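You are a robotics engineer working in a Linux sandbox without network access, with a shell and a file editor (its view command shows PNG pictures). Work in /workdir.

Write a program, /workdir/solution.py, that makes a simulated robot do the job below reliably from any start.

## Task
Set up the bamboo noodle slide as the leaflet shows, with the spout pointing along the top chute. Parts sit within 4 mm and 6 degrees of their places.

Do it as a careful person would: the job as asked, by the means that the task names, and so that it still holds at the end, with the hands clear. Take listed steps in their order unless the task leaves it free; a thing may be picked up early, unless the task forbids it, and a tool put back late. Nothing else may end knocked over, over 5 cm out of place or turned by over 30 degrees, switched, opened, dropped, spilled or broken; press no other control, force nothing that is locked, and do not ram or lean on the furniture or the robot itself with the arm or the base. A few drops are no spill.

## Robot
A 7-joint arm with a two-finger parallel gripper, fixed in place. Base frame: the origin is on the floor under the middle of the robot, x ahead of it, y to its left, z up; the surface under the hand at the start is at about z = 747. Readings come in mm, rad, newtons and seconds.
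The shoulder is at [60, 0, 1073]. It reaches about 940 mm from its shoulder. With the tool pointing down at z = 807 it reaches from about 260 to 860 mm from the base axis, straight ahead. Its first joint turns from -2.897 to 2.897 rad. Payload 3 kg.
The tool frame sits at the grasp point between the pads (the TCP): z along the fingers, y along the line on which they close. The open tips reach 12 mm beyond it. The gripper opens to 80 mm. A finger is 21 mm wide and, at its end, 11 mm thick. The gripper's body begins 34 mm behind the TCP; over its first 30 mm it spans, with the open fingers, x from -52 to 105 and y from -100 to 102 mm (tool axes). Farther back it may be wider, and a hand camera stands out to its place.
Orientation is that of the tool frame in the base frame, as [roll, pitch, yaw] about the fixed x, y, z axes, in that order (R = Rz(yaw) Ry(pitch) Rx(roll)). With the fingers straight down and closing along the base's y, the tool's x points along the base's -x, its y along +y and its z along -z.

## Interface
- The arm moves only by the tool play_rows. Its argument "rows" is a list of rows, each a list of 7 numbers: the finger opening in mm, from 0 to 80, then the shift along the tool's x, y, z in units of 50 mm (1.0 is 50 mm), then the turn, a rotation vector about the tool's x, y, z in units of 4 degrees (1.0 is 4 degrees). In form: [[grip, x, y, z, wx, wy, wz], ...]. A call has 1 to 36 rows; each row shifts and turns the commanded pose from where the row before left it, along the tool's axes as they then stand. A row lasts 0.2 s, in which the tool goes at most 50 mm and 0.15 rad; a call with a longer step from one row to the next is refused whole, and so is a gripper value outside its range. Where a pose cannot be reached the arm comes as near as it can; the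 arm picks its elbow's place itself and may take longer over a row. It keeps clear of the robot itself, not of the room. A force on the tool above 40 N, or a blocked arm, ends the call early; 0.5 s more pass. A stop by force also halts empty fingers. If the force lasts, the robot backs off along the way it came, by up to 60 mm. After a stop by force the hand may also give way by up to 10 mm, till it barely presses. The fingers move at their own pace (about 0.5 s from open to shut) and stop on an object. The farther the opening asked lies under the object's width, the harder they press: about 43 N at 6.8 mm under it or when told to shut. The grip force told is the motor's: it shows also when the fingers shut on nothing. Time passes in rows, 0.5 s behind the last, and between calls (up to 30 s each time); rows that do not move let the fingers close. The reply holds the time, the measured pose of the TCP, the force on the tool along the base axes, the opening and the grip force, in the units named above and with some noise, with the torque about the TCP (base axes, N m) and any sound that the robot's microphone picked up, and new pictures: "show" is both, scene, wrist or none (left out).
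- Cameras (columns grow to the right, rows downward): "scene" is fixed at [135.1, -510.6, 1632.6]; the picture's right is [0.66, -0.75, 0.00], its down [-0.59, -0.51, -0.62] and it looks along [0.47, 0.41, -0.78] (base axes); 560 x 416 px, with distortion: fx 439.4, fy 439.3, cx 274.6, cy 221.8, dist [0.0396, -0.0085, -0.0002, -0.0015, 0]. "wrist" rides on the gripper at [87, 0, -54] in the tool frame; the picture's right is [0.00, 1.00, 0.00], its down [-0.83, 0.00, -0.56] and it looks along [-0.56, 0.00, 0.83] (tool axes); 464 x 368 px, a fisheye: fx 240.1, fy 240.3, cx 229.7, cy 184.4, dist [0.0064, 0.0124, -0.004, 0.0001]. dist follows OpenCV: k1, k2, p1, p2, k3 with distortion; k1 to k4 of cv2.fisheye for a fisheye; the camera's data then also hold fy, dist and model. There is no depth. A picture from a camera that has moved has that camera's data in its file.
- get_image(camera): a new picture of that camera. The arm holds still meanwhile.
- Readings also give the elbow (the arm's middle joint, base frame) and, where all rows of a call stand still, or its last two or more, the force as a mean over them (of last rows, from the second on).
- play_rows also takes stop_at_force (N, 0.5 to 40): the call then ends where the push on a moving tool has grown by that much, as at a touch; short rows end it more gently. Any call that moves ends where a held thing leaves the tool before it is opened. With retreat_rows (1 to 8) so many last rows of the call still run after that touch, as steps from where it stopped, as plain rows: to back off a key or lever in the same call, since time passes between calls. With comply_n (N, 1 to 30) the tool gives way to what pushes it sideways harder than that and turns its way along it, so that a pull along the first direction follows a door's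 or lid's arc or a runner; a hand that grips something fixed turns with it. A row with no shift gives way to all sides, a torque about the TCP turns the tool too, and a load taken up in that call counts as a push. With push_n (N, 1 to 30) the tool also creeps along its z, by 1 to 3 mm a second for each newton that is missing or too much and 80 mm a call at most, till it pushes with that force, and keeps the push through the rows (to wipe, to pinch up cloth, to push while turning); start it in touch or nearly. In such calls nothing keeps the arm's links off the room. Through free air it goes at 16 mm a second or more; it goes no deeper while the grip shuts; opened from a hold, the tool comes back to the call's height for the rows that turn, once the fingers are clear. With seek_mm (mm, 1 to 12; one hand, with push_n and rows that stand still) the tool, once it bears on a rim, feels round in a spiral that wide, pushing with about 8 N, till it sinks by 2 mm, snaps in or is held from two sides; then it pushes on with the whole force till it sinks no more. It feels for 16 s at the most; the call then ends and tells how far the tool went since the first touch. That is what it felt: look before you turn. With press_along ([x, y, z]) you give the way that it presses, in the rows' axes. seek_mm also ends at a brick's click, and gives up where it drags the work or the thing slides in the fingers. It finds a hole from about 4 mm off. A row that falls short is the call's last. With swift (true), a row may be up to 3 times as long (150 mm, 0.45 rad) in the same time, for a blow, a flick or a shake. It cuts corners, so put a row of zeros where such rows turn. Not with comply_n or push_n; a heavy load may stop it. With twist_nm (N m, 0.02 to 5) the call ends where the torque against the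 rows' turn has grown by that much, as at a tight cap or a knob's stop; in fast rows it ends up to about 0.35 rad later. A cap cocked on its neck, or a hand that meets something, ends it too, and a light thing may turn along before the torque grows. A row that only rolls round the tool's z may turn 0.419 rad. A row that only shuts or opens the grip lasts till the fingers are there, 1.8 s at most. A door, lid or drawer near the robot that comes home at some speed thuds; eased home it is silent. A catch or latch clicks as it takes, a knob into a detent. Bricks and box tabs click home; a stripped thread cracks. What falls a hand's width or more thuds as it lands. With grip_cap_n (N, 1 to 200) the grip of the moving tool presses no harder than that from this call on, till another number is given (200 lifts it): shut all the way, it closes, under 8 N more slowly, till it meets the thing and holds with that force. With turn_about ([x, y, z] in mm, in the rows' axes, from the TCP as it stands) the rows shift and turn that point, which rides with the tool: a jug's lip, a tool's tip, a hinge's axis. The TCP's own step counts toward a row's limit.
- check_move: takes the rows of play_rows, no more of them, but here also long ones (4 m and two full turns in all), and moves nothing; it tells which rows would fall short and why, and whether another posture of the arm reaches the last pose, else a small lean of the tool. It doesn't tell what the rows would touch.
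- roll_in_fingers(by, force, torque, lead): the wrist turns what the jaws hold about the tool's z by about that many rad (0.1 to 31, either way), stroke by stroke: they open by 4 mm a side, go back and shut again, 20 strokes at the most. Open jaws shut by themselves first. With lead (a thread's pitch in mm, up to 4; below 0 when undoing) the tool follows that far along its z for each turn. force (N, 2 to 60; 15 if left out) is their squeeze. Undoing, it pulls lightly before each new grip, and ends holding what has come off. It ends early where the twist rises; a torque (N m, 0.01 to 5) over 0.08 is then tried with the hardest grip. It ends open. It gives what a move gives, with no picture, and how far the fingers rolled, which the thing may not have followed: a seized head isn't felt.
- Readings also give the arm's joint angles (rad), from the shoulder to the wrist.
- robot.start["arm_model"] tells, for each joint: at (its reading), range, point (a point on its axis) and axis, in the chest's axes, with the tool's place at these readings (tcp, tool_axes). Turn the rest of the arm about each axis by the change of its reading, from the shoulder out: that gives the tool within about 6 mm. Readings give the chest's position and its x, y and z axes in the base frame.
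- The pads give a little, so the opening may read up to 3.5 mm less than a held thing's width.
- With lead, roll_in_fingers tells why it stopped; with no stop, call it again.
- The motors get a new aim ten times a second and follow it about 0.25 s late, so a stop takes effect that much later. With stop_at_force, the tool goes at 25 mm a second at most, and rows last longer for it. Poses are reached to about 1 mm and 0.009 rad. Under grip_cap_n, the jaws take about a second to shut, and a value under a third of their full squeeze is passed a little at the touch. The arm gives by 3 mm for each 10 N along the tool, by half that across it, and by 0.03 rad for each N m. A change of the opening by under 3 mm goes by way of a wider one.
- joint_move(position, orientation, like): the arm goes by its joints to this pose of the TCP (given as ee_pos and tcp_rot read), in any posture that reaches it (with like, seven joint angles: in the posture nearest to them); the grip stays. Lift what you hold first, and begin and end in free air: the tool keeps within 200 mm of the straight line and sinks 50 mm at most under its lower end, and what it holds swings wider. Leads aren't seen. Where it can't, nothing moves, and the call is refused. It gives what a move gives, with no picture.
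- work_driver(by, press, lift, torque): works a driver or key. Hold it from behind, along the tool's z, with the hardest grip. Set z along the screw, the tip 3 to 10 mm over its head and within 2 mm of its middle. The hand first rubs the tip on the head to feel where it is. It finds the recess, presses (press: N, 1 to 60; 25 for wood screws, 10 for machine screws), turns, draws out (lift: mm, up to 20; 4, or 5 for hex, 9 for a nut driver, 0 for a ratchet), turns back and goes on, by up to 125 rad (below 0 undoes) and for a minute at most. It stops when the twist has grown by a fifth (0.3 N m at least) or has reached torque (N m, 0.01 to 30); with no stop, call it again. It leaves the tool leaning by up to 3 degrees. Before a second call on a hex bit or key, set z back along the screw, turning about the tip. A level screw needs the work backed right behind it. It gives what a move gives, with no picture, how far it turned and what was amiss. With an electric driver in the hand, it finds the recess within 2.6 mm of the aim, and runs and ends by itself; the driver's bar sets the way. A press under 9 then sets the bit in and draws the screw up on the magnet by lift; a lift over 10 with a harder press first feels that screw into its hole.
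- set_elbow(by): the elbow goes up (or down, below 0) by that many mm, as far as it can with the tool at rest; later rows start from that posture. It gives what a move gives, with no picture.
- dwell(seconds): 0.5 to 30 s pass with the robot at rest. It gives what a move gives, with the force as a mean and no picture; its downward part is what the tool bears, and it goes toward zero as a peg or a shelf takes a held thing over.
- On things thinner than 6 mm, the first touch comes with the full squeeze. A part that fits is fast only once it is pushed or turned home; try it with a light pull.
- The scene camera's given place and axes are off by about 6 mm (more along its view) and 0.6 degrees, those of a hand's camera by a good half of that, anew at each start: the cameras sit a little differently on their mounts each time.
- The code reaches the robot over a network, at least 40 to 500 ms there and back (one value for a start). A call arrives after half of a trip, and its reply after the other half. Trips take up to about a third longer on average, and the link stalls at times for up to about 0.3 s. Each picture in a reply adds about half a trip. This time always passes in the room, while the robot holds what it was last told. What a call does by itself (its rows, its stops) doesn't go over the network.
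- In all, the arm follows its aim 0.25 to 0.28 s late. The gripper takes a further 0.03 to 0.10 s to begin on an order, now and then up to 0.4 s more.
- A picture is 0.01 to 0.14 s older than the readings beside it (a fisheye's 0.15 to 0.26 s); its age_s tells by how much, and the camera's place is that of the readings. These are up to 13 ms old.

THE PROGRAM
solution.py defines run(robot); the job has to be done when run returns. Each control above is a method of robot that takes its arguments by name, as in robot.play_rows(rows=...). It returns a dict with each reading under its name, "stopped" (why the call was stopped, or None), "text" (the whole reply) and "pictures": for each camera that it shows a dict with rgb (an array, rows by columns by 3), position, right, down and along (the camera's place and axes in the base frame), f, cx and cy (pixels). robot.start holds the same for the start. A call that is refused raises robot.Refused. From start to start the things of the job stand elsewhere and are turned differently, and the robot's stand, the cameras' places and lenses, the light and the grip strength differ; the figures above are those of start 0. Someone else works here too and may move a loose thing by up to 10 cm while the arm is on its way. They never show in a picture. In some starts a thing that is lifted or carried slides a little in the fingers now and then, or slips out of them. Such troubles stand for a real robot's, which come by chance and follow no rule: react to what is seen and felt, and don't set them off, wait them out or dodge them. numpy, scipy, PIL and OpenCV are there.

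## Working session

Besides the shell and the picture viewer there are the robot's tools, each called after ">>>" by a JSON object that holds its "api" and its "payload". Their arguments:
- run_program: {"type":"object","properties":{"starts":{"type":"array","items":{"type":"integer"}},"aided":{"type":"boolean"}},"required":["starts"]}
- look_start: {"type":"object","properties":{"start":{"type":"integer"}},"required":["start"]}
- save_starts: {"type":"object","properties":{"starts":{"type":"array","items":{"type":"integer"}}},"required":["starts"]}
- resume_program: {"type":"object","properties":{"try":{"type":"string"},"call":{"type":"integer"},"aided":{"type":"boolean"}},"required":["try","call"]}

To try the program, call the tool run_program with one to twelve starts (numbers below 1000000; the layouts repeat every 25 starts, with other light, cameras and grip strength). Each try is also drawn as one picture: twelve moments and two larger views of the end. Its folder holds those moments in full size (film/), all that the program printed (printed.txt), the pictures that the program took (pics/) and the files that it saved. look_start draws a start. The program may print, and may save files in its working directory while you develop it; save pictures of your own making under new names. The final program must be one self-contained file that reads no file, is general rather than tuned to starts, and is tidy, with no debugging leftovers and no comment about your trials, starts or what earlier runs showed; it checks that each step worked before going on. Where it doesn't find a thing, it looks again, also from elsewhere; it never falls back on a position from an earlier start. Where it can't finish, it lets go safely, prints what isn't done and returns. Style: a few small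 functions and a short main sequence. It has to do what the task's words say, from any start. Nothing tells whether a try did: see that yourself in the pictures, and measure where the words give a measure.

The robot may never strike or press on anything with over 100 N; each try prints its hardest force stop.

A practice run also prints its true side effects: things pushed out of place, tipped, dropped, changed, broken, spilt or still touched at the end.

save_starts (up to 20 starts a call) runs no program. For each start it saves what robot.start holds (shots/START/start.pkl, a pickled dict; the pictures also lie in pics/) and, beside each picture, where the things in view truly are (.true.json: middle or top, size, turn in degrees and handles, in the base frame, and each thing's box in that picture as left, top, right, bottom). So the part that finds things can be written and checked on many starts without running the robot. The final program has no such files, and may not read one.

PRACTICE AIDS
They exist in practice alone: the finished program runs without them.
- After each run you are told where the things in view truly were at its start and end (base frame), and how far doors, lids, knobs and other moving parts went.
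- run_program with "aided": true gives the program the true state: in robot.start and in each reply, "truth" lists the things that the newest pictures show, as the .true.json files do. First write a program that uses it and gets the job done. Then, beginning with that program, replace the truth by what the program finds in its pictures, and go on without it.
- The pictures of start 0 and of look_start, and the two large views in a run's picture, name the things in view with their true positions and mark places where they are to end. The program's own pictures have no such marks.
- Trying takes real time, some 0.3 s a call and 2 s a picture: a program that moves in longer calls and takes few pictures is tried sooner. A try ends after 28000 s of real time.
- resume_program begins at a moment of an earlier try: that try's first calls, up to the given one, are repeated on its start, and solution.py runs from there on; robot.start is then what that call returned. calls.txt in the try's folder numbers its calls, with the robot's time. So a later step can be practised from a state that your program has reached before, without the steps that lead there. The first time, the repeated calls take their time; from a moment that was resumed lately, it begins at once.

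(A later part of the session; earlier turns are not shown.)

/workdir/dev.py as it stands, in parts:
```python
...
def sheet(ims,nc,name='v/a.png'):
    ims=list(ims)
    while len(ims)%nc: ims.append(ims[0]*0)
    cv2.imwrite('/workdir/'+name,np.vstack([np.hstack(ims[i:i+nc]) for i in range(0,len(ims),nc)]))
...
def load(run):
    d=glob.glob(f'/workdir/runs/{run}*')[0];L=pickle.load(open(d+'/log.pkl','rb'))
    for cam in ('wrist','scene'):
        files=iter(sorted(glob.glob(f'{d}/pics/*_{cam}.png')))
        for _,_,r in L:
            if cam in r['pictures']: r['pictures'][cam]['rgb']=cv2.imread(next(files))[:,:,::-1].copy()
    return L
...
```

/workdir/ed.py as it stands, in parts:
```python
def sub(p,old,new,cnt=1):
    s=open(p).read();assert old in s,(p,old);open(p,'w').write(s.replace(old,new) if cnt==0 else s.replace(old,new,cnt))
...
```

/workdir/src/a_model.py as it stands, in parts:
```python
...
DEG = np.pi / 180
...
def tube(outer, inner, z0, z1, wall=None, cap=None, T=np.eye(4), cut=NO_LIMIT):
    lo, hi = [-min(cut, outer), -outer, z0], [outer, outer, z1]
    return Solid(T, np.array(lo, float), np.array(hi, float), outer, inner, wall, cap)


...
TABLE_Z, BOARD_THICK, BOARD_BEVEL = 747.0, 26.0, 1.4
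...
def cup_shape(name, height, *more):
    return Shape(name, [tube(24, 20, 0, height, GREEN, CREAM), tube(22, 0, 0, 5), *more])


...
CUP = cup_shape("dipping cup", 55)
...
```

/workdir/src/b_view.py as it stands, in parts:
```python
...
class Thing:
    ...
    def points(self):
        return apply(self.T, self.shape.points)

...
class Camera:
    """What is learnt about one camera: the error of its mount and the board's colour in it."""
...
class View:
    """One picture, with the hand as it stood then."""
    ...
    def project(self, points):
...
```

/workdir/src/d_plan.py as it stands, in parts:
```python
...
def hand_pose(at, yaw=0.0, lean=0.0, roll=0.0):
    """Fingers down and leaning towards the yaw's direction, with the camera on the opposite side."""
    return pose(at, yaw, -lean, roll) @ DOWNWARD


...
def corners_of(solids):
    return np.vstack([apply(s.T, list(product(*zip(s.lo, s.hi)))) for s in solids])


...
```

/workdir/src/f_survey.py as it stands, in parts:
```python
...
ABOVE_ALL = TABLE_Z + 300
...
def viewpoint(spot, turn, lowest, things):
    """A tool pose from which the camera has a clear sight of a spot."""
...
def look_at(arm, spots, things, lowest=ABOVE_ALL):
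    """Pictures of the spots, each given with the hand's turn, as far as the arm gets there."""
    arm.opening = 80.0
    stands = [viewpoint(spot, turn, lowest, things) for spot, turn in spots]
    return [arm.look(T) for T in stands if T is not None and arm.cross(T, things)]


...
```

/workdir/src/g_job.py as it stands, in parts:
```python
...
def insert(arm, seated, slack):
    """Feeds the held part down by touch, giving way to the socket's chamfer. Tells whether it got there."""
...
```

```bash
cd /workdir && cat src/e_arm.py src/f_survey.py
```

```text
# ---------------------------------------------------------------- the arm

class Mishap(Exception):
    """A move didn't go as planned."""


class Defeat(Exception):
    """The job can't be finished."""


class Arm:
    def __init__(self, robot):
        self.robot, self.reading, self.camera = robot, robot.start, Camera()
        self.aim, self.opening, self.load = self.T, 80.0, None

    @property
    def T(self):
        return tool_pose(self.reading)

    @property
    def width(self):
        return self.reading["gripper_width"]

    def play(self, poses, still=0, show=None, **options):
        """Goes through the poses, and tells why it was stopped if it was."""
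        path = [self.aim, *poses]
        steps = [untwist(inv(a) @ b) for a, b in zip(path, poses)] + [np.zeros(6)] * still
        rows = [[float(v) for v in (self.opening, *s[:3] / 50, *s[3:] / (4 * DEG))] for s in steps]
        while rows:
            batch, rows = rows[:36], rows[36:]
            self.reading = self.robot.play_rows(rows=batch, **options, **({"show": show} if show and not rows else {}))
            if self.reading["stopped"] or "push_n" in options or "comply_n" in options:
                self.aim = self.T
                return self.reading["stopped"]
        self.aim = self.steadied(path[-1])
        return None

    def steadied(self, aim):
        """The commanded pose isn't told: it is reckoned from the rows and drawn towards the readings."""
        off = untwist(inv(aim) @ self.T)
        shares = [max(0.3, 1 - lag / (norm(part) + 1e-9)) for part, lag in ((off[:3], 1.0), (off[3:], 0.007))]
        return aim @ twist(off * np.repeat(shares, 3))

    def line(self, goal, step):
        shift, turn = goal[:3, 3] - self.aim[:3, 3], untwist(inv(self.aim) @ goal)[3:]
        n = int(max(norm(shift), norm(turn) * 300) / step) + 1
        return [shifted(self.aim @ twist(np.r_[0, 0, 0, turn * i / n]), shift * i / n) for i in range(1, n + 1)]

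    def follow(self, poses, **options):
        """A move through free air."""
        why = self.play(poses, **options)
        if why:
            raise Mishap(why)

    def move(self, goal, step=30.0, **options):
        self.follow(self.line(goal, step), **options)

    def look(self, goal=None, step=30.0, **options):
        """Moves straight to the goal, if there is one, and takes a picture at rest."""
        self.follow([] if goal is None else self.line(goal, step), still=2, show="wrist", **options)
        return View(self.reading, "wrist", self.camera)

    def cross(self, goal, things):
        """Goes up and across to above the goal, if there is a free way."""
        solids = HAND + fingers(max(self.width, self.opening)) + (self.load.solids() if self.load else [])
        way = route(self.aim, goal, solids, cloud(things))
        if way:
            self.follow(way)
        return bool(way)

    def jaws(self, opening):
        self.opening = opening
        self.play([], still=1)


# ---------------------------------------------------------------- looking round

CAMERA_AT, CLEAR_SIGHT = np.array([87.0, 0, -54]), np.array([-0.41, 0, 0.91])
ABOVE_ALL = TABLE_Z + 300
FAINT, FAIR, CLEAR = 0.27, 0.42, 0.65  # shares of an outline that the pictures bear out
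# Spots in the board's frame and how the hand is turned for each: a first round, and a second from elsewhere.
ROUNDS = [[(-380, -20, 0), (-450, 120, 50), (-230, 250, -50), (80, 240, 40), (400, 130, -50), (400, -30, 30)],
          [(520, 50, 100), (250, 250, -60), (0, 0, 90), (-100, 350, 10), (-400, 330, -30), (-540, 0, -60), (-300, 0, 110)]]
OVER_BOARD = [(60, 0, 100), (-60, 0, -80)]
KIT = [TALLEST, TALL, TALL, SHORT, SHORT, TUB, SIEVE, SPOUT_CUP, CUP, CUP,
       LONG_CHUTE, LONG_CHUTE, SHORT_CHUTE, SHORTEST, SHORTEST]


def sits(part, target):
    """Whether a part is in its place; a round one may be turned any way."""
    off = inv(target) @ part.T
    turn = norm(untwist(off)[3:]) if part.shape in TURN_MATTERS else angle_between(off[:3, 2], UP)
    return norm(apply(off, part.shape.middle) - part.shape.middle) < 4.5 and turn < 4 * DEG


class Bench:
    """What is known to stand on the table."""

    def __init__(self, board):
        self.board, self.fixtures, self.parts, self.lost, self.extent = board, [board], [], [], None

    def things(self, *without):
        return [t for t in self.fixtures + self.parts if t not in without]

    def placed(self):
        """For each of the leaflet's steps, the part that sits in its place, or None."""
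        known = [t for t in self.parts if t not in self.lost]
        return [next((t for t in known if t.shape is shape and sits(t, self.board.T @ spot)), None)
                for shape, spot in STEPS]

    def missing(self):
        have = Counter(t.shape for t in self.parts)
        return [shape for i, shape in enumerate(KIT) if KIT[:i].count(shape) >= have[shape]]

    def lose(self, part):
        if part not in self.lost:
            self.lost.append(part)

    def follow_board(self, views):
        """The board is loose: moves it, with all that sits in it, to where the pictures show it."""
        seen = fit(self.board, views, self.things(self.board), STANDING, (5, 3, 2, 1))
        if seen.count < 60 or seen.support < FAINT:
            return self.board.T
        change = pose((*seen.thing.T[:2, 3], TABLE_Z), heading(seen.thing.T)) @ inv(self.board.T)
        for thing in [self.board, *filter(None, self.placed())]:
            thing.T = change @ thing.T
        return seen.thing.T


def viewpoint(spot, turn, lowest, things):
    """A tool pose from which the camera has a clear sight of a spot."""
    for height, lean in product(np.arange(lowest, 1250, 30), np.array([-15, 0, 15, 30, -30]) * DEG):
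        T = hand_pose((0, 0, 0), np.arctan2(spot[1], spot[0]) + turn * DEG, lean)
        eye, ray = apply(T, CAMERA_AT), apply(T, CLEAR_SIGHT)
        T[:3, 3] = spot - eye + ray * (height + eye[2] - spot[2]) / ray[2]
        if ease(T) > 20 and hand_room([T], 80, cloud(things))[0] > 22:
            return T
    return None


def look_at(arm, spots, things, lowest=ABOVE_ALL):
    """Pictures of the spots, each given with the hand's turn, as far as the arm gets there."""
    arm.opening = 80.0
    stands = [viewpoint(spot, turn, lowest, things) for spot, turn in spots]
    return [arm.look(T) for T in stands if T is not None and arm.cross(T, things)]


def spots_of(board, spots):
    return [(apply(board.T, (x, y, 0)), turn) for x, y, turn in spots]


def whole_chart(board, views):
    return Chart(views, board.T @ pose((0, 100, 0)), 680, 380)


def locate_board(arm):
    """The board from the scene camera, then from the hand's."""
    scene = View(arm.robot.start, "scene", Camera())
    for turn in (0, 70, -70):
        rough = find_board(scene, (420, 200), (450, 550))
        spot = rough.thing.T[:3, 3] if rough.support > 0.4 else apply(pose(yaw=turn * DEG / 2), (550, 0, TABLE_Z))
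        view = look_at(arm, [(spot, turn)], [Thing(BOARD, pose(spot))])[0]
        near = find_board(view, spot[:2], (300, 300))
        if near.support > 0.4:
            learn_tint(near.thing, [view])
            return near.thing, [view]
        scene = View(arm.robot.get_image(camera="scene"), "scene", Camera())
    raise Defeat("the board wasn't found")


def holder_of(posts):
    """The holder lies under the row of longer posts."""
    feet = np.array([p.T[:2, 3] for p in posts])
    a, b = max(product(feet, feet), key=lambda ends: norm(ends[0] - ends[1]))
    return Thing(HOLDER, pose((*(a + b) / 2, TABLE_Z), np.arctan2(*(b - a)[::-1])))


def survey(arm):
    """Finds the board, the leaflet and every part, and learns the camera's errors on the way."""
    board, views = locate_board(arm)
    bench = Bench(board)
    for spots in ROUNDS:
        views += look_at(arm, spots_of(board, spots), [board])
        calibrate(board, views)
        learn_tint(board, views)
        chart = whole_chart(board, views)
        bench.fixtures, bench.parts = [board], []
        for shape in [LEAFLET] + KIT:
            found = search(chart, shape, bench.things(), [pose(UP * HOLDER_FLOOR * (shape in POSTS[1:]))])
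            if found.support > FAINT:
                (bench.fixtures if shape is LEAFLET else bench.parts).append(found.thing)
        if not bench.missing() and len(bench.fixtures) > 1:
            break
    else:
        raise Defeat("not found: " + (", ".join(shape.name for shape in bench.missing()) or "leaflet"))
    bench.fixtures.append(holder_of([t for t in bench.parts if t.shape in POSTS[1:]]))
    bench.extent = cv2.convexHull(cloud(bench.things())[:, :2].astype(np.float32))
    close = look_at(arm, spots_of(board, OVER_BOARD), bench.things(), 890)
    calibrate(board, views + close, bench.things(board), reaches=(4, 2, 1.5, 1, 1))
    for part in bench.parts:
        part.T = fit(part, best_views(part, views, bench.things(part)), bench.things(part), reaches=(3, 2, 1)).thing.T
    return bench


def refit(part, views, bench):
    others, play = bench.things(part), UPRIGHT if angle_between(part.T[:3, 2], UP) < DEG else LEANING
    return fit(part, best_views(part, views, others), others, play, (6, 4, 2, 1))


def review(bench, views):
    """Notes as lost the parts that the pictures should show and don't."""
    bench.follow_board(best_views(bench.board, views, []))
    socketed = [part for part, (_, spot) in zip(bench.placed(), STEPS) if spot[2, 3] == SOCKET_FLOOR]
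    for part in bench.parts:
        near = [view for view in views if norm(view.T[:3, 3] - part.middle()) < 420]
        if near and part not in bench.lost + socketed:
            seen = refit(part, near, bench)
            if seen.count > 100 and (seen.support < FAINT or norm(seen.thing.middle() - part.middle()) > 5):
                bench.lose(part)


def rests(shape, tilts, levels):
    """Poses in which a part leans by one of the tilts (degrees), its lowest point at one of the levels."""
    ways = [pose(pitch=tilt * DEG) @ pose(-shape.middle) for tilt in tilts]
    return [shifted(T, UP * (z - apply(T, shape.points)[:, 2].min())) for T in ways for z in levels]


def usual_rests(shape):
    return rests(shape, [0] if shape in (TUB, SIEVE, *CHUTES) else [0, 90], [0, BOARD_THICK])


def odd_rests(shape):
    """A fallen part may lean on something or lie on top of it."""
    tilts = [-22, -10, 0, 10, 22] if shape in CHUTES else [0, 14, 28, 42]
    if shape not in (TUB, SIEVE, *CHUTES):
        tilts = [0, 20, 45, 68, 80, 90, 100, 112, 180]
    return rests(shape, tilts, [2, 16, 32, 50])


def in_sockets(bench, part, views):
    """Fits of a part in the empty places that would take it."""
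    shape, others = part.shape, bench.things(*bench.lost)
    spots = [bench.board.T @ spot for kind, spot in STEPS if kind is shape or kind in POSTS and shape in POSTS]
    if shape in POSTS:
        spots += [bench.fixtures[-1].T @ pose((x, 0, HOLDER_FLOOR)) for x in range(-168, 169, 56)]
    guesses = [Thing(shape, T) for T in spots]
    return [settle(g, best_views(g, views, others), others, UPRIGHT) for g in guesses
            if not any(norm(t.T[:3, 3] - g.T[:3, 3]) < 10 for t in others)]


def find_near(arm, bench, part, spot):
    """Looks round a spot from three sides for a lost part, and tells whether it is there."""
    spot, others = np.r_[spot[:2], TABLE_Z], bench.things(*bench.lost)
    views = look_at(arm, [(spot, turn) for turn in (0, 70, -70)], others, TABLE_Z + 260)
    if not views:
        return False
    review(bench, views)
    chart, others = Chart(views, pose(spot), 220, 220), bench.things(*bench.lost)
    seen = best_of([search(chart, part.shape, others, usual_rests(part.shape), ANYHOW), *in_sockets(bench, part, views)])
    if seen.support < CLEAR:
        seen = best_of([seen, search(chart, part.shape, others, odd_rests(part.shape), ANYHOW)])
    if seen.support < FAIR or seen.count < 60:
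        return False
    T = seen.thing.T
    part.T = pose(T[:3, 3], heading(T)) if angle_between(T[:3, 2], UP) < 4 * DEG else T
    bench.lost.remove(part)
    return True


def find_again(arm, bench, part):
    """Looks for a lost part where it was last, then all over the table, then from elsewhere."""
    if find_near(arm, bench, part, part.middle()):
        return
    views = []
    for spots in ROUNDS:
        views += look_at(arm, spots_of(bench.board, spots), bench.things(*bench.lost))
        review(bench, views)
        guess = search(whole_chart(bench.board, views), part.shape, bench.things(*bench.lost), usual_rests(part.shape), ANYHOW)
        if guess.thing and find_near(arm, bench, part, guess.thing.middle()):
            return
    raise Defeat(f"the {part.shape.name} wasn't found")
```

```bash
cd /workdir && cat src/g_job.py
```

```text
# ---------------------------------------------------------------- moving a part

HOVER = 55.0
# Where to try after a miss, as seen from the camera: farther, nearer, and to the sides.
NUDGES = [(0, 0), (0, 0), (2.5, 0), (-2.5, 0), (0, 2.5), (0, -2.5), (5, 0), (-5, 0)]


def sight(part, view, bench):
    """Brings a part's place up to date from a close picture."""
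    seen = refit(part, [view], bench)
    if part.shape in TURN_MATTERS and seen.support < CLEAR:
        seen = best_of([seen, settle(part, [view], bench.things(part), UPRIGHT)])
    if seen.support < FAINT:
        bench.lose(part)
        raise Mishap(f"the {part.shape.name} isn't where it was")
    part.T = seen.thing.T


def pick(arm, bench, move):
    """Grips a part, looking again on the way down, and lifts it."""
    part, grip = move.part, inv(move.part.T) @ move.pick
    arm.opening = move.hold.opening
    if not arm.cross(shifted(move.pick, UP * HOVER), bench.things()):
        raise Mishap(f"no free way to the {part.shape.name}")
    for height in (HOVER, HOVER / 2):
        sight(part, arm.look(shifted(part.T @ grip, UP * height)), bench)
    sight(part, arm.look(part.T @ grip, 4, stop_at_force=8), bench)
    if norm((part.T @ grip - arm.T)[:3, 3]) > 2.5:
        arm.move(part.T @ grip, 3, stop_at_force=8)
    askew = untwist(inv(arm.T) @ part.T @ grip) * [1, 0, 1, 0, 1, 0]
    arm.jaws(0)
    if abs(arm.width - move.hold.width + 1.5) > 3 or arm.width < 1.5:
        arm.jaws(move.hold.opening)
        bench.lose(part)
        raise Mishap(f"the {part.shape.name} isn't between the fingers")
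    arm.load = Thing(part.shape, twist(askew) @ inv(grip))
    arm.move(shifted(arm.T, UP * 30), 8)


def measure(arm, bench, part, view):
    """Finds how the part sits in the fingers, where it may have slid down or swung."""
    def fitted(T):
        return fit(Thing(part.shape, T), [view], bench.things(part), IN_HAND, (5, 3, 2, 1), view.tool)

    seen = fitted(view.tool @ arm.load.T)
    if seen.support < 0.55:
        slid = [fitted(shifted(view.tool @ pose(pitch=swing * DEG) @ arm.load.T, -UP * drop))
                for drop, swing in product(range(-6, 25, 6), range(-24, 25, 6))]
        best = fitted(best_of(slid).thing.T)
        seen = best if best.support > 1.15 * seen.support else seen
    if seen.support < FAINT:
        raise Mishap(f"the {part.shape.name} can't be seen in the fingers")
    part.T, arm.load.T = seen.thing.T, inv(view.tool) @ seen.thing.T


def bring_over(arm, bench, part, hold, target, above):
    """Carries the held part to above its target, with the hand turned where it has room."""
    others = bench.things(part)
    for _ in range(3):
        hold = hold._replace(T=inv(arm.load.T))
        _, gap, stand = best_stand(target, part.shape, hold, cloud(others), lift_height(target, others))
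        if gap < 1 or not arm.cross(shifted(stand, UP * (above + 20)), others):
            raise Mishap(f"no room to set the {part.shape.name} down")
        measure(arm, bench, part, arm.look())
        slide = untwist(arm.load.T @ hold.T)
        if norm(slide[:3]) < 6 and norm(slide[3:]) < 4 * DEG:
            return stand @ inv(hold.T)
    raise Mishap(f"the {part.shape.name} keeps sliding")


def align(arm, bench, part, spot, above):
    """Lowers the held part to just over a spot in the board's frame, seeing both in one picture.

    Gives the tool's pose that seats the part.
    """
    target = bench.board.T @ spot
    for extra in (12, 6, 2, 0, 0):
        view = arm.look(shifted(target @ inv(arm.load.T), UP * (above + extra)), 20)
        measure(arm, bench, part, view)
        target = bench.follow_board([view]) @ spot
        error = untwist(inv(part.T) @ shifted(target, UP * (above + extra)))
        if extra < 10 and norm(error[:2]) < 1 and norm(error[3:]) < 0.012:
            break
    return target @ inv(arm.load.T)


def insert(arm, seated, slack):
    """Feeds the held part down by touch, giving way to the socket's chamfer. Tells whether it got there."""
    for _ in range(3):
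        arm.play(arm.line(shifted(arm.aim, UP * (seated[2, 3] - 4 - arm.aim[2, 3])), 2), stop_at_force=5, comply_n=1.5)
        if arm.width < 1.5:
            raise Mishap("the part slipped out")
        height = arm.T[2, 3]
        if height - seated[2, 3] < slack:
            return True
        arm.play([], still=12, push_n=7, comply_n=1.5, press_along=(-arm.T[2, :3]).tolist())
        if height - arm.T[2, 3] < 1.5:
            break
    return False


def seen_seated(arm, bench, part, spot):
    """A chute can reach its depth with one foot still on top of a peg."""
    view = arm.look()
    measure(arm, bench, part, view)
    return sits(part, bench.follow_board([view]) @ spot)


def put(arm, bench, part, hold, target):
    """Sets the held part into its place, lets go and looks at it."""
    socket = target[2, 3] > TABLE_Z + 2 and target[2, 2] > 0.9
    stacked = target[2, 3] > TABLE_Z + 50
    above = 18 if stacked else 24
    spot = inv(bench.board.T) @ bring_over(arm, bench, part, hold, target, above)
    for nudge in NUDGES:
        aside = pose(yaw=heading(inv(bench.board.T) @ arm.T @ DOWNWARD))[:3, :2] @ nudge
        if insert(arm, align(arm, bench, part, shifted(spot, aside), above), 4 if socket else 8):
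            if not stacked or seen_seated(arm, bench, part, spot):
                break
        arm.play(arm.line(shifted(arm.T, UP * 20), 4), comply_n=2)
    else:
        raise Mishap(f"the {part.shape.name} doesn't go in")
    arm.load, part.T = None, bench.board.T @ spot
    arm.jaws(hold.opening)
    view = arm.look(shifted(arm.T, UP * HOVER), 12)
    bench.follow_board([view])
    sight(part, view, bench)
    if sits(part, bench.board.T @ spot):
        part.T = bench.board.T @ spot


def let_go(arm):
    """Lowers whatever the fingers still hold until it rests, opens them and lifts the hand."""
    if arm.load and arm.width > 1.5:
        arm.play(arm.line(shifted(arm.T, UP * (TABLE_Z + 15 - arm.T[2, 3])), 3), stop_at_force=4)
        arm.jaws(min(80.0, arm.width + 14))
    arm.load = None
    arm.play(arm.line(shifted(arm.T, UP * 40), 10))


def take_back(arm, bench, move, origin):
    """Returns a held part to where it was picked up: by sight if that works, else by touch."""
    part = move.part
    with suppress(Mishap):
        if arm.width > 1.5:
            put(arm, bench, part, move.hold, origin)
    with suppress(Mishap):
        if arm.load and arm.width > 1.5:
            arm.cross(shifted(move.pick, UP * HOVER), bench.things(part))
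    if arm.load:
        part.T = arm.T @ arm.load.T
        bench.lose(part)
        let_go(arm)


def carry(arm, bench, move):
    """Takes a part to its target. If that fails, it goes back where it was or is noted as lost."""
    part, origin = move.part, move.part.T
    try:
        pick(arm, bench, move)
        origin = part.T
        put(arm, bench, part, move.hold, move.target)
    except Mishap:
        if arm.load:
            take_back(arm, bench, move, origin)
        if part not in bench.lost:
            part.failed_holds += (move.hold.T,)
        raise


# ---------------------------------------------------------------- choosing the next move

PATIENCE = 12  # moves and mishaps in a row that finish no step
TIGHT, ROOMY = 1, 7  # gaps round the hand that will just do, and that are enough


def free_spots(bench, part, rest):
    """Poses on the open table where a part can wait: a few that lie well apart, the roomiest first."""
    points, spots = cloud(bench.things(part))[::2, :2], []
    turns = range(-90, 91, 45) if rest[2, 2] < 0.7 else range(0, 360, 45) if part.shape in TURN_MATTERS else [0]
    for x, y, turn in product(range(-560, 561, 40), range(-120, 241, 40), turns):
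        at = apply(bench.board.T, (x, y, 0))
        T = pose(at, np.arctan2(at[1], at[0]) + turn * DEG) @ rest
        own = apply(T, part.shape.points[::len(part.shape.points) // 12])[:, :2]
        if all(cv2.pointPolygonTest(bench.extent, p, True) > 5 for p in own.tolist()):
            gap = min(norm(points - p, axis=1).min() for p in own)
            if gap > 30:
                spots.append((min(gap, 130) - 0.25 * abs(norm(at[:2]) - 600), turn, T))
    chosen = []
    for _, turn, T in sorted(spots, key=lambda spot: -spot[0]):
        if all(turn != other or norm(T[:3, 3] - U[:3, 3]) > 70 for other, U in chosen):
            chosen.append((turn, T))
    return [T for _, T in chosen[:48]]


def parking(bench, part, rest=np.eye(4), onward=None):
    """A plan that sets a part down on the open table, such that it can go on to an onward pose."""
    others, best = bench.things(part), Plan(part, None, None, None, None, -99)
    for move in plans(part, free_spots(bench, part, rest), others, rough=True):
        if onward and move.gap > best.gap:
            next_gap = plan(Thing(part.shape, move.target), onward(move.target), others).gap
            move = move._replace(gap=min(move.gap, next_gap))
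        best = max(best, move, key=lambda m: m.gap)
        if best.gap >= ROOMY:
            break
    return best


def first_roomy(moves):
    """The first plan with enough room, or else the roomiest."""
    tried = []
    for move in moves:
        if move.gap >= ROOMY:
            return move
        tried.append(move)
    best = max(tried, key=lambda m: m.gap)
    if best.gap < TIGHT:
        raise Defeat(f"no way to grip the {tried[0].part.shape.name}")
    return best


def ways_to_clear(bench, part):
    """Plans that stand a stray part on the table, or else lay it where that can be done."""
    yield parking(bench, part)
    if lies(part) and part.shape in (*POSTS, CUP, SPOUT_CUP):
        yield parking(bench, part, rests(part.shape, [90], [0])[0], lambda T: pose((*T[:2, 3], TABLE_Z)))


def ways_to_place(bench, shape, target, loose):
    """Plans for a step: the direct one, moving something out of the way, or gripping the part anew."""
    direct = max((plan(t, target, bench.things(t)) for t in loose if t.shape is shape),
                 key=lambda m: (strays(m.part), min(m.gap, 20)))
    part = direct.part
    yield direct
    if lies(part):
        yield from ways_to_clear(bench, part)

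    def gap_without(*gone):
        others = bench.things(part, *gone)
        return next(plans(part, [part.T], others, rough=True)).gap if lies(part) else plan(part, target, others).gap

    near = [t for t in loose if t is not part and norm(t.middle() - part.middle()) < 330]
    gap_now, gaps = gap_without(), {t: gap_without(t) for t in near}
    towering = [t for t in near if t.shape.height > shape.height + 20 and t.T[2, 3] > TABLE_Z + 2]
    if gap_without(*towering) < max(gap_now, 0) + 3:
        towering = []
    for t in sorted(near, key=lambda t: -gaps[t] - t.shape.height / 100):
        if t in towering or gaps[t] >= ROOMY > gap_now:
            yield parking(bench, t)
    if not lies(part):
        yield parking(bench, part, onward=lambda T: target)


def strays(part):
    """Whether a loose part has tipped or come to rest on top of something."""
    return part.T[2, 2] < 0.99 or part.T[2, 3] > TABLE_Z + HOLDER_FLOOR + 2.5


def next_move(bench):
    """The plan for the first step that isn't done, or for what has to be moved before it."""
    placed = bench.placed()
    shape, spot = STEPS[placed.index(None)]
    loose = [t for t in bench.parts if t not in placed]
    for part in loose:
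        if strays(part) and part.shape is not shape:
            return first_roomy(ways_to_clear(bench, part))
    return first_roomy(ways_to_place(bench, shape, bench.board.T @ spot, loose))


def build(arm, bench):
    """Does the first step that isn't done, again and again, until all are and a last look agrees."""
    in_doubt, most_done, rounds_left = False, 0, PATIENCE
    while rounds_left:
        try:
            if in_doubt:
                in_doubt = False
                review(bench, look_at(arm, spots_of(bench.board, ROUNDS[0]), bench.things()))
            while bench.lost:
                find_again(arm, bench, max(bench.lost, key=lambda t: t.shape.size))
            if None in bench.placed():
                carry(arm, bench, next_move(bench))
            else:
                review(bench, look_at(arm, spots_of(bench.board, OVER_BOARD), bench.things()))
                if not bench.lost:
                    return
        except Mishap as mishap:
            print(f"Trying again: {mishap}")
            in_doubt = not bench.lost
        done = len(STEPS) - bench.placed().count(None)
        most_done, rounds_left = max(most_done, done), PATIENCE if done > most_done else rounds_left - 1
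    raise Defeat("no headway")


def run(robot):
    arm, bench = Arm(robot), None
    try:
        bench = survey(arm)
        build(arm, bench)
        print("The slide is set up.")
    except (Defeat, Mishap, robot.Refused) as reason:
        placed = bench.placed() if bench else [None] * len(STEPS)
        undone = [shape.name for (shape, _), part in zip(STEPS, placed) if part is None]
        print(f"Stopped: {reason}. Not set up: {', '.join(undone) or 'nothing, but the last look failed'}.")
        with suppress(robot.Refused):
            let_go(arm)
```

```bash
cd /workdir && cat wrap.py spies.py build.py ed.py; echo ------; cat t24.py; echo ------; cat t6.py; echo -----; cat t27.py; echo ----; cat t20.py; echo ---; cat t18.py
```

```text
# ---- dev wrapper
import pickle,time,traceback,functools
np.set_printoptions(precision=1,suppress=True,linewidth=200)
NAMES={'socket board':BOARD,'shortest bamboo post':SHORTEST,'short bamboo post':SHORT,'tall bamboo post':TALL,'tallest bamboo post':TALLEST,'long bamboo chute':LONG_CHUTE,'short bamboo chute':SHORT_CHUTE,'bamboo dipping cup':CUP,'bamboo spout cup':SPOUT_CUP,'small cedar tub':TUB,'woven noodle sieve':SIEVE}
class Rec:
    def __init__(s,robot):
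        s.r=robot;s.start=robot.start;s.log=[('start',{},s.slim(robot.start))];s.Refused=robot.Refused;s.out=open('trace.txt','w');s.npic=0;s.last=robot.start;s.t0=time.process_time()
    def slim(s,r):
        r=dict(r);r['pictures']={k:{a:b for a,b in p.items() if a!='rgb'} for k,p in r.get('pictures',{}).items()};return r
    def say(s,*a): print(*a,file=s.out,flush=True)
    def __getattr__(s,name):
        def f(**kw):
            r=getattr(s.r,name)(**kw);s.log.append((name,kw,s.slim(r)))
            if r.get('pictures'): s.npic+=1
            if 'ee_pos' in r:
                s.last=r
                o={k:v for k,v in kw.items() if k not in('rows','show','press_along')}
                s.say(f"  #{len(s.log)-1} n{len(kw.get('rows',[]))}",o or '',np.array(r['ee_pos']),'F',np.array(r['wrist_force']),'w',r['gripper_width'],f"pic{s.npic}" if r.get('pictures') else '',r['stopped'] or '',[l for l in r['text'].split('\n') if l.split(':')[0] not in ('t','ee_pos','tcp_rot','wrist_force','moment','gripper_width','finger_force','joint angles','elbow',"joints allow a turn about the tool's z of",'chest position','chest axes','mean force','stopped') and not l.startswith(('stopped','picture'))] or '')
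            return r
        return f
REC=None
def truth_err(part):
    c=[t for t in REC.last.get('truth',[]) if NAMES.get(t['name']) is part.shape]
    if not c: return ''
    m=apply(part.T,(part.shape.points.min(0)+part.shape.points.max(0))/2)
    t=min(c,key=lambda t:norm(m-t['centre']))
    return f"est-true {m-t['centre']} tilt {np.degrees(np.arccos(min(1,part.T[2,2]))):.1f}/{t['tilt']}"+(f" yaw {np.degrees(wrap(heading(part.T)-t['yaw']*DEG)):.1f}" if part.shape in (*CHUTES,SPOUT_CUP,BOARD) else '')
def spy(name,before=None,after=None):
    f=globals()[name]
    @functools.wraps(f)
    def g(*a,**k):
        if before: before(*a,**k)
        r=f(*a,**k)
        if after: after(r,*a,**k)
        return r
    globals()[name]=g
LASTFIT=[]
spy('fit',after=lambda r,*a,**k:(LASTFIT.append(r),LASTFIT.__delitem__(slice(0,-4))))
exec(open('/workdir/spies.py').read()) if False else None
SPIES
_run=run
def run(robot):
    global REC
    REC=Rec(robot)
    try: _run(REC)
    except Exception:
        REC.say(traceback.format_exc());print(traceback.format_exc().strip().split(chr(10))[-1])
    finally:
        print('cpu',round(time.process_time()-REC.t0));pickle.dump(REC.log,open('log.pkl','wb'))
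def rel(bench,T): return apply(inv(bench.board.T),T[:3,3]).round().astype(int)
spy('carry',before=lambda arm,bench,move:REC.say(f"CARRY #{len(REC.log)-1} {move.part.shape.name} {rel(bench,move.part.T)}{' lying' if lies(move.part) else ''} to {rel(bench,move.target)} gap {move.gap:.0f} pick {np.degrees(polar(move.pick)[3:5]).round()} place {np.degrees(polar(move.place)[3:5]).round()} cost {move.hold.cost:.1f}"))
spy('sight',after=lambda r,part,*a:REC.say(f"    sight {LASTFIT[-1].support:.2f}/{LASTFIT[-1].count}",truth_err(part)))
OLD=[0]
spy('measure',before=lambda arm,*a:OLD.__setitem__(0,arm.load.T.copy()),after=lambda r,arm,bench,part,view:REC.say(f"    measure {LASTFIT[-1].support:.2f}/{LASTFIT[-1].count} d",untwist(arm.load.T@inv(OLD[0]))*[1,1,1,57,57,57],truth_err(part)))
_fb=Bench.follow_board
def _fb2(s,views):
    T=s.board.T.copy();r=_fb(s,views);REC.say(f"    board {LASTFIT[-1].support:.2f}/{LASTFIT[-1].count}",untwist(inv(T)@r)*[1,1,1,57,57,57],truth_err(s.board));return r
Bench.follow_board=_fb2
spy('insert',after=lambda r,arm,seated,*a:REC.say("    insert",r,arm.T[:3,3]-seated[:3,3]))
spy('survey',after=lambda b,arm:(REC.say('SURVEY mount',untwist(arm.camera.mount)*[1,1,1,57,57,57],arm.camera.tint,truth_err(b.board)),[REC.say('   ',t.shape.name,apply(inv(b.board.T),t.T[:3,3]),round(wrap(heading(t.T)-heading(b.board.T))/DEG)) for t in b.things()]))
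def _tr(bench,part): return [(rel(bench,pose(t['centre'])).tolist(),t['tilt']) for t in REC.last.get('truth',[]) if NAMES.get(t['name']) is part.shape]
spy('find_near',before=lambda arm,bench,part,spot:dump_state(arm,bench),after=lambda r,arm,bench,part,spot:REC.say(f'FIND #{len(REC.log)-1}',part.shape.name,'lost '+str(_tr(bench,part)) if part in bench.lost else 'found',rel(bench,part.T),truth_err(part)))
_mi=Mishap.__init__
Mishap.__init__=lambda s,*a:(REC.say('MISHAP',*a,f'(last fit {LASTFIT[-1].support:.2f}/{LASTFIT[-1].count})'),_mi(s,*a))[1]

def dump_state(arm,bench,*a):
    pickle.dump(dict(mount=arm.camera.mount,tint=arm.camera.tint,extent=bench.extent,fix=[(t.shape.name,t.T) for t in bench.fixtures],parts=[(t.shape.name,t.T) for t in bench.parts]),open(f'state{len(REC.log)-1}.pkl','wb'))
spy('next_move',before=lambda bench,*a:dump_state(ARM[0],bench))
ARM=[0];_ai=Arm.__init__
Arm.__init__=lambda s,r:(ARM.__setitem__(0,s),_ai(s,r))[1]
def resume_from(path):
    def survey(arm):
        d=pickle.load(open(path,'rb'));S={s.name:s for s in (*KIT,BOARD,HOLDER,LEAFLET)};arm.camera.mount,arm.camera.tint=d['mount'],d['tint']
        fx=[Thing(S[n],T) for n,T in d['fix']];b=Bench(fx[0]);b.fixtures=fx;b.parts=[Thing(S[n],T) for n,T in d['parts']];b.extent=d['extent'];arm.opening=arm.width;return b
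    globals()['survey']=survey
import sys,glob
parts=[open(f).read() for f in sorted(glob.glob('/workdir/src/*.py'))]
for f in sys.argv[1:]:
    parts.append('\n\n'+open('/workdir/'+f).read().replace("exec(open('/workdir/spies.py').read()) if False else None\nSPIES\n",open('/workdir/spies.py').read()))
open('/workdir/solution.py','w').write(''.join(parts))
compile(''.join(parts),'solution.py','exec')
def sub(p,old,new,cnt=1):
    s=open(p).read();assert old in s,(p,old);open(p,'w').write(s.replace(old,new) if cnt==0 else s.replace(old,new,cnt))
def between(p,a,b,new):
    s=open(p).read();i=s.index(a);j=s.index(b,i) if b else len(s);open(p,'w').write(s[:i]+new+s[j:])
A,B,C,D,E,F,G=('/workdir/src/'+n+'.py' for n in ('a_model','b_view','c_find','d_plan','e_arm','f_survey','g_job'))
------
from t20 import *
import dev
def refind(run,end,name,at,verbose=True):
    L=load(run);c0=max(c for c in (int(re.findall(r'state(\d+)',p)[0]) for p in glob.glob(f'runs/{run}/state*.pkl')) if c<end)
    bench,cam=state(f'{run}/state{c0}');R=[r for n,k,r in L[c0+1:end+1] if 'wrist' in r['pictures']];V=[View(r,'wrist',cam) for r in R]
    at=apply(bench.board.T,at);part=min((t for t in bench.parts if t.shape.name==name),key=lambda t:norm(t.T[:3,3]-at));bench.lose(part)
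    dev.look_at=lambda *a:V;s0=dev.settle
    def s1(t,*a):
        f=s0(t,*a)
        if verbose: print('    ',apply(inv(bench.board.T),f.thing.T[:3,3]).round(),np.degrees(np.arccos(f.thing.T[2,2])).round(),round(f.support,2),f.count,round(f.merit))
        return f
    dev.settle=s1
    t0=time.time();ok=find_near(None,bench,part,part.middle());dev.settle=s0
    print(run,name,ok,part.middle(),np.degrees(np.arccos(part.T[2,2])).round(),[(t['centre'],t['tilt']) for t in R[-1]['truth'] if NAMES.get(t['name']) is part.shape],[t.shape.name for t in bench.lost],round(time.time()-t0),flush=True)
    return bench,V,R
if __name__=='__main__':
    bench,V,R=refind('021_start13',95,'dipping cup',(116,21,93))
    T=[t for t in fixed_truth(R[-1]['truth']) if t.shape is CUP];O=bench.things(*bench.lost)
    for t in T: f=fit(t,V,O,UPRIGHT);print(f.support,f.count,overlaps(f.thing,O),floats(f.thing,O))
    ims=[overlay(v,T,[],size=(400,300)) for v in V]
    bench,V,R=refind('021_start12',119,'dipping cup',(461,-52,1))
    T=[t for t in fixed_truth(R[-1]['truth']) if t.shape is CUP];O=bench.things(*bench.lost)
    for t in T: f=fit(t,V,O,UPRIGHT);print(f.support,f.count,overlaps(f.thing,O),floats(f.thing,O))
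    sheet(ims+[overlay(v,T,[],size=(400,300)) for v in V],3)
------
from dev import *
for s in map(int,sys.argv[1:]):
    L=pickle.load(open(f'runs/008_start{s}/log.pkl','rb'));cam=Camera();V=[View(r,'wrist',cam) for r in L[1:]]
    b,TT,leaf=layout(s);TT.append(leaf)
    t0=time.time()
    board=Thing(BOARD,b.T@pose((3,-3,0),0.01));learn_tint(board,V);calibrate(board,V);learn_tint(board,V)
    chart=Chart(V[:7],board.T@pose((0,90,0)),680,360)
    found=[board];out=[]
    for shape in (TALLEST,TALL,TALL,SHORT,SHORT,TUB,SIEVE,LEAFLET,SPOUT_CUP,CUP,CUP,LONG_CHUTE,LONG_CHUTE,SHORT_CHUTE,SHORTEST,SHORTEST):
        f=search(chart,shape,found,pose(UP*(4 if shape in POSTS[1:] else 0)))
        if f.thing is None: out.append(shape.name+' NONE');continue
        found.append(f.thing)
        d,k=min((norm((f.thing.T-t.T)[:2,3]),i) for i,t in enumerate(TT) if t.shape is shape)
        a=wrap(heading(f.thing.T)-heading(TT[k].T))/DEG if shape in (*CHUTES,SPOUT_CUP,LEAFLET) else 0
        out.append(f"{f.support:.2f}"+(f"[{shape.name} {d:.0f} {a:.0f}]" if d>3.5 or abs(a)>3 else ''))
    print(s,round(time.time()-t0),'s',' '.join(out),flush=True)
-----
from t20 import *
for run in ('021_start17','021_start20'):
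    bench,cam=last_state(run);part=[t for t in bench.parts if lies(t)][0];others=bench.things(part);B=inv(bench.board.T)
    print(run,[(t.shape.name,apply(B,t.T[:3,3])[:2].round()) for t in others if apply(B,t.T[:3,3])[0]>200],'robot',apply(B,(0,0,747))[:2]);print(apply(B,np.c_[bench.extent[:,0],np.zeros(len(bench.extent))])[:,:2].round()[::3].tolist())
    rest=rests(part.shape,[90],[0])[0];S=free_spots(bench,part,rest);print(len(S))
    for m in islice(plans(part,S,others,True),14):
        p=Thing(part.shape,m.target);every=[h for h in holds(p,True) if h.T[2,2]<-.55 and h.opening<40];pk=stands(p.T,p.shape,every,others);pl=stands(pose((*p.T[:2,3],747)),p.shape,every,others)
        print(apply(B,p.middle())[:2].round(),round(norm(p.middle()[:2])),round(wrap(np.arctan2(p.T[1,2],p.T[0,2])-np.arctan2(p.T[1,3],p.T[0,3]))/DEG),round(m.gap),[round(pk(i).gap) if pk(i).tool is not None else None for i in range(len(every))],[round(pl(i).gap) if pl(i).tool is not None else None for i in range(len(every))])
----
from t18 import *
import re
def last_state(run):
    f=max(glob.glob(f'runs/{run}/state*.pkl'),key=lambda p:int(re.findall(r'state(\d+)',p)[0]));return state(f[5:-4])
if __name__=='__main__':
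  for s in (12,13,22,23,3):
    bench,cam=last_state(f'020_start{s}');t0=time.time()
    print(s,dry(bench,3,True),round(time.time()-t0),flush=True)
---
from dev import *
def bench_of(s):
    b,P,leaf=layout(s);bench=Bench(b);bench.parts=list(P)
    bench.fixtures+=[leaf,holder_of([t for t in P if t.shape in POSTS[1:]])]
    bench.extent=cv2.convexHull(cloud(bench.things())[:, :2].astype(np.float32));return bench
def dry(bench,steps=30,every=False):
    out=[];n=0
    try:
        for n in range(steps):
            placed=bench.placed()
            if None not in placed: break
            shape,spot=STEPS[placed.index(None)]
            move=next_move(bench);part,T=move.part,move.target
            r=route(shifted(move.pick,UP*30),shifted(move.place,UP*40),HAND+fingers(move.hold.width)+placed_(part.shape.solids,inv(move.hold.T)),cloud(bench.things(part)))
            final=np.allclose(T,bench.board.T@spot)
            c=np.degrees(polar(move.pick)[4:6]).round()
            if every or not final or move.gap<11 or r is None or abs(c[0])>30: out.append(('' if final else 'lay ' if T[2,2]<.7 else 'park ')+f"{part.shape.name.replace(' post','')}:{move.gap:.0f}/{c[0]:.0f}"+(f"/r{c[1]:.0f}" if c[1] else '')+(' NOROUTE' if r is None else ''))
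            part.T=T
        else: out.append('...')
    except Defeat as e: out.append('DEFEAT '+str(e))
    return out
placed_=placed
if __name__=='__main__':
  for s in map(int,sys.argv[1:]):
    t0=time.time();out=dry(bench_of(s));print(s,round(time.time()-t0),'s',' | '.join(out),flush=True)
```

```bash
cd /workdir && cat dev.py tr.py x3.py; ls runs | tail -40; df -h /workdir | tail -1
```

```text
import pickle,glob,sys,time,os
for f in sorted(glob.glob('/workdir/src/*.py')):
    exec(compile(open(f).read(),f,'exec'))
np.set_printoptions(precision=2,suppress=True,linewidth=170)
NAMES={'socket board':BOARD,'shortest bamboo post':SHORTEST,'short bamboo post':SHORT,'tall bamboo post':TALL,'tallest bamboo post':TALLEST,'long bamboo chute':LONG_CHUTE,'short bamboo chute':SHORT_CHUTE,'bamboo dipping cup':CUP,'bamboo spout cup':SPOUT_CUP,'small cedar tub':TUB,'woven noodle sieve':SIEVE}
def true_things(tr):
    return [Thing(NAMES[t['name']],pose((*t['centre'][:2],t['foot_top_z'][0]),t['yaw']*DEG)) for t in tr if t['name'] in NAMES]
def overlay(view,things,others=(),sc=3,crop=True,reach=2,size=None):
    im=cv2.resize(view.lens['rgb'][:,:,::-1],None,fx=sc,fy=sc,interpolation=cv2.INTER_CUBIC);U=[]
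    for t in things:
        rows=visible_rows(t,view,[s for o in others if o is not t for s in o.solids()])
        if not len(rows): continue
        off,cl,fo=find_edges(view,rows,reach);uv=(view.project(rows[:,:3])+.5)*sc-.5;U.append(uv)
        for u,o,c in zip(uv,off,cl):
            cv2.circle(im,tuple(np.round(u*4).astype(int)),4,(0,0,255) if c<.25 else (255,0,0) if abs(o)<1.2 else (255,0,255),-1,cv2.LINE_AA,2)
    if crop and U:
        U=np.vstack(U);lo=np.maximum(U.min(0)-25,0).astype(int);hi=(U.max(0)+25).astype(int);im=im[lo[1]:hi[1],lo[0]:hi[0]]
    im=im[::-1,::-1] if view.fisheye else im
    if size:
        k=min(size[0]/im.shape[1],size[1]/im.shape[0]);im=cv2.resize(im,None,fx=k,fy=k,interpolation=cv2.INTER_AREA)
        o=np.zeros((size[1],size[0],3),'u1');o[:im.shape[0],:im.shape[1]]=im[:size[1],:size[0]];im=o
    return np.ascontiguousarray(im)
def sheet(ims,nc,name='v/a.png'):
    ims=list(ims)
    while len(ims)%nc: ims.append(ims[0]*0)
    cv2.imwrite('/workdir/'+name,np.vstack([np.hstack(ims[i:i+nc]) for i in range(0,len(ims),nc)]))
LEAF={0:(347,235,-2),1:(307,307,14),2:(324,287,-10),3:(247,293,1),4:(308,272,3),5:(269,294,-1),6:(341,303,5),7:(317,234,5),9:(284,245,-5),14:(320,266,1),17:(383,250,1),24:(334,268,2)}
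def fixed_truth(tr):
    TT=true_things(tr)
    for t in TT:
        if t.shape is SPOUT_CUP: t.T=t.T@pose((-19,0,0))
    return TT
def layout(s):
    import tl
    TT=fixed_truth(tl.things(s%25));b=[t for t in TT if t.shape is BOARD][0]
    x,y,a=LEAF.get(s%25,(320,265,0))
    return b,[t for t in TT if t is not b],Thing(LEAFLET,b.T@pose((x,y,0),a*DEG))
def load(run):
    d=glob.glob(f'/workdir/runs/{run}*')[0];L=pickle.load(open(d+'/log.pkl','rb'))
    for cam in ('wrist','scene'):
        files=iter(sorted(glob.glob(f'{d}/pics/*_{cam}.png')))
        for _,_,r in L:
            if cam in r['pictures']: r['pictures'][cam]['rgb']=cv2.imread(next(files))[:,:,::-1].copy()
    return L
def state(path):
    d=pickle.load(open(glob.glob('/workdir/runs/'+path+'.pkl')[0],'rb'));S={s.name:s for s in (*KIT,BOARD,HOLDER,LEAFLET)}
    fx=[Thing(S[n],T) for n,T in d['fix']];b=Bench(fx[0]);b.fixtures=fx;b.parts=[Thing(S[n],T) for n,T in d['parts']];b.extent=d['extent']
    cam=Camera();cam.mount,cam.tint=d['mount'],d['tint'];return b,cam
import sys,glob,re
for d in sorted(glob.glob(f'/workdir/runs/{sys.argv[1]}'+('' if 'start' in sys.argv[1] else '*'))):
    print('==',d)
    for l in open(d+'/trace.txt'):
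        l=l.rstrip()
        if l.startswith('  #'):
            if ('stopped' in l and 'as much as was asked' not in l) or "['" in l: print(re.sub(r'; the commanded pose[^\[]*','',l)[:230])
        elif re.match(r'    (sight|measure|board \d)',l):
            if len(sys.argv)>2: print(l[:170])
        elif not re.match(r'    (board|leaflet|holder|\w+ post|tub|sieve|\w+ cup|\w+ chute) \[|\s+(File|~|\^)',l): print(l[:170])
# dev: drop things on purpose in transit
import random
_cross=Arm.cross;DROPS=[0];RNG=random.Random(int(time.time()*1000)+id(DROPS))
def _cross2(s,goal,things):
    if s.load and norm((goal-s.T)[:2,3])>60 and DROPS[0]<5 and RNG.random()<DROP_P.get(s.load.shape.name.split()[-1],0):
        DROPS[0]+=1
        solids = HAND + fingers(max(s.width, s.opening)) + s.load.solids()
        way = route(s.aim, goal, solids, cloud(things));k=RNG.randint(1,len(way))
        s.play(way[:k]);REC.say('DROP',s.load.shape.name,k,'of',len(way),'foot height',round((s.T@s.load.T)[2,3]-747))
        s.jaws(s.width+8);s.play([],still=2);s.jaws(0);raise Mishap('dropped on purpose')
    return _cross(s,goal,things)
Arm.cross=_cross2
DROP_P=dict(tub=.2,sieve=.25,cup=.3,post=.2,chute=.35)
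008_start24
008_start3
008_start4
008_start5
008_start6
008_start7
008_start9
009_start17
010_start0
011_start0
012_start0
013_start0
014_start0
015_start0
016_start0
017_start0
018_start0
018_start1
019_start1
019_start10
019_start11
019_start2
019_start3
019_start8
020_start12
020_start13
020_start15
020_start16
020_start20
020_start22
020_start23
020_start3
021_start12
021_start13
021_start17
021_start18
021_start20
021_start22
021_start23
021_start3
/dev/vda        252G  2.6G   79G   4% /
```

```bash
cd /workdir && python - <<'E'
from ed import *
sub(A,"tube(22, 0, 0, 5), *more]","tube(22, 0, -0.55, 5), *more]")
sub(F,'''def viewpoint(spot, turn, lowest, things):
    """A tool pose from which the camera has a clear sight of a spot."""
    for height, lean in product(np.arange(lowest, 1250, 30), np.array([-15, 0, 15, 30, -30]) * DEG):
        T = hand_pose((0, 0, 0), np.arctan2(spot[1], spot[0]) + turn * DEG, lean)''','''def viewpoint(spot, turn, lowest, slant, things):
    """A tool pose from which the camera has a clear sight of a spot, steeply or with a slant (degrees)."""
    for height, lean in product(np.arange(lowest, 1250, 30), (-15, 0, 15, 30, -30)):
        T = hand_pose((0, 0, 0), np.arctan2(spot[1], spot[0]) + turn * DEG, (slant + lean) * DEG)''')
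sub(F,'''def look_at(arm, spots, things, lowest=ABOVE_ALL):''','''def look_at(arm, spots, things, lowest=ABOVE_ALL, slant=0):''')
sub(F,"viewpoint(spot, turn, lowest, things) for","viewpoint(spot, turn, lowest, slant, things) for")
sub(F,"for turn in (0, 70, -70)], others, TABLE_Z + 260)","for turn in (0, 75, -75)], others, TABLE_Z + 240, 15)")
E
sed -i 's/f=search(chart,shape,found,pose(UP\*(4 if shape in POSTS\[1:\] else 0)))/f=search(chart,shape,found,[pose(UP*(4 if shape in POSTS[1:] else 0))])/' t6.py
python - <<'E'
import sys; sys.path.insert(0,'/workdir')
from dev import *
print(CUP.height,CUP.points[:,2].min(),len(CUP.rows))
E
(OMP_NUM_THREADS=1 python t24.py > o1.txt 2>&1 &  OMP_NUM_THREADS=1 python t6.py 1 3 5 7 14 24 > o2.txt 2>&1; wait); cat o1.txt o2.txt
```

```text
55.0 -0.55 242
     [117.  21.  26.] 1.0 1.01 276 275
     [62.  2.  9.] 0.0 0.09 313 4
021_start13 dipping cup True [490.63 339.1  800.36] 0.0 [([389.0, 432.0, 782.0], 0), ([490.0, 340.0, 800.0], 0)] [] 2
0.8237871508008018 353 True False
1.0078820275370204 276 True False
     [463. -51.  -1.] 2.0 1.02 276 282
     [339.  52.  43.] 92.0 0.18 228 7
     [-19.   4.   8.] 0.0 0.06 130 1
     [58.  3.  8.] 0.0 0.07 97 1
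021_start12 dipping cup True [664.83  21.46 773.71] 0.0 [([662.0, 20.0, 774.0], 0), ([686.0, 225.0, 774.0], 0)] [] 3
1.02 276 True False
0.8746208174126129 440 True False
1 32 s 0.67 0.72 0.72 0.72 0.71 0.95 0.90 0.82 0.78 0.83 0.64 1.00 0.89 0.98 0.68 0.68
3 30 s 0.62 0.65 0.65 0.69 0.60 1.02 0.92 0.81 0.80[spout cup 1 3] 0.70 0.63 0.99 0.94 0.83 0.72 0.70
5 26 s 0.59 0.57 0.54 0.61 0.56 0.89 0.92 0.76[leaflet 5 -1] 0.56 0.80 0.53 0.86 0.82 0.84 0.53 0.53
7 23 s 0.60 0.67 0.61 0.65 0.58 0.87 0.90 0.79 0.77 0.84 0.79 0.87 0.86 0.80 0.65 0.61
14 33 s 0.52 0.51 0.46 0.53 0.52 0.82 0.84 0.82 0.69[spout cup 2 -3] 0.70 0.53 0.93 0.63 0.79 0.63 0.49
24 34 s 0.49 0.56 0.52 0.53 0.51 1.01 0.84 0.81[leaflet 4 -1] 0.62[spout cup 1 -4] 0.52 0.65 0.93 0.73 0.87 0.57 0.55
```

```bash
cd /workdir && cat > t28.py <<'E'
from dev import *
ims=[]
for run,k in (('021_start18',3),('021_start18',20),('021_start13',5),('021_start12',30)):
    L=load(run);R=[r for n,kw,r in L if 'wrist' in r['pictures']];r=R[k];v=View(r,'wrist',Camera())
    im=cv2.resize(r['pictures']['wrist']['rgb'][:,:,::-1],None,fx=2,fy=2,interpolation=cv2.INTER_CUBIC)
    for s in v.hand:
        c=corners_of([s])
        for i,j in product(range(8),range(8)):
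            if bin(i^j).count('1')==1 and i<j:
                p=np.linspace(c[i],c[j],20);uv=v.project(p)*2+.5
                cv2.polylines(im,[uv.round().astype(np.int32)],False,(0,0,255),1,cv2.LINE_AA)
    ims.append(im[:400])
sheet(ims,2)
E
python t28.py
```

```text
(no output)
```

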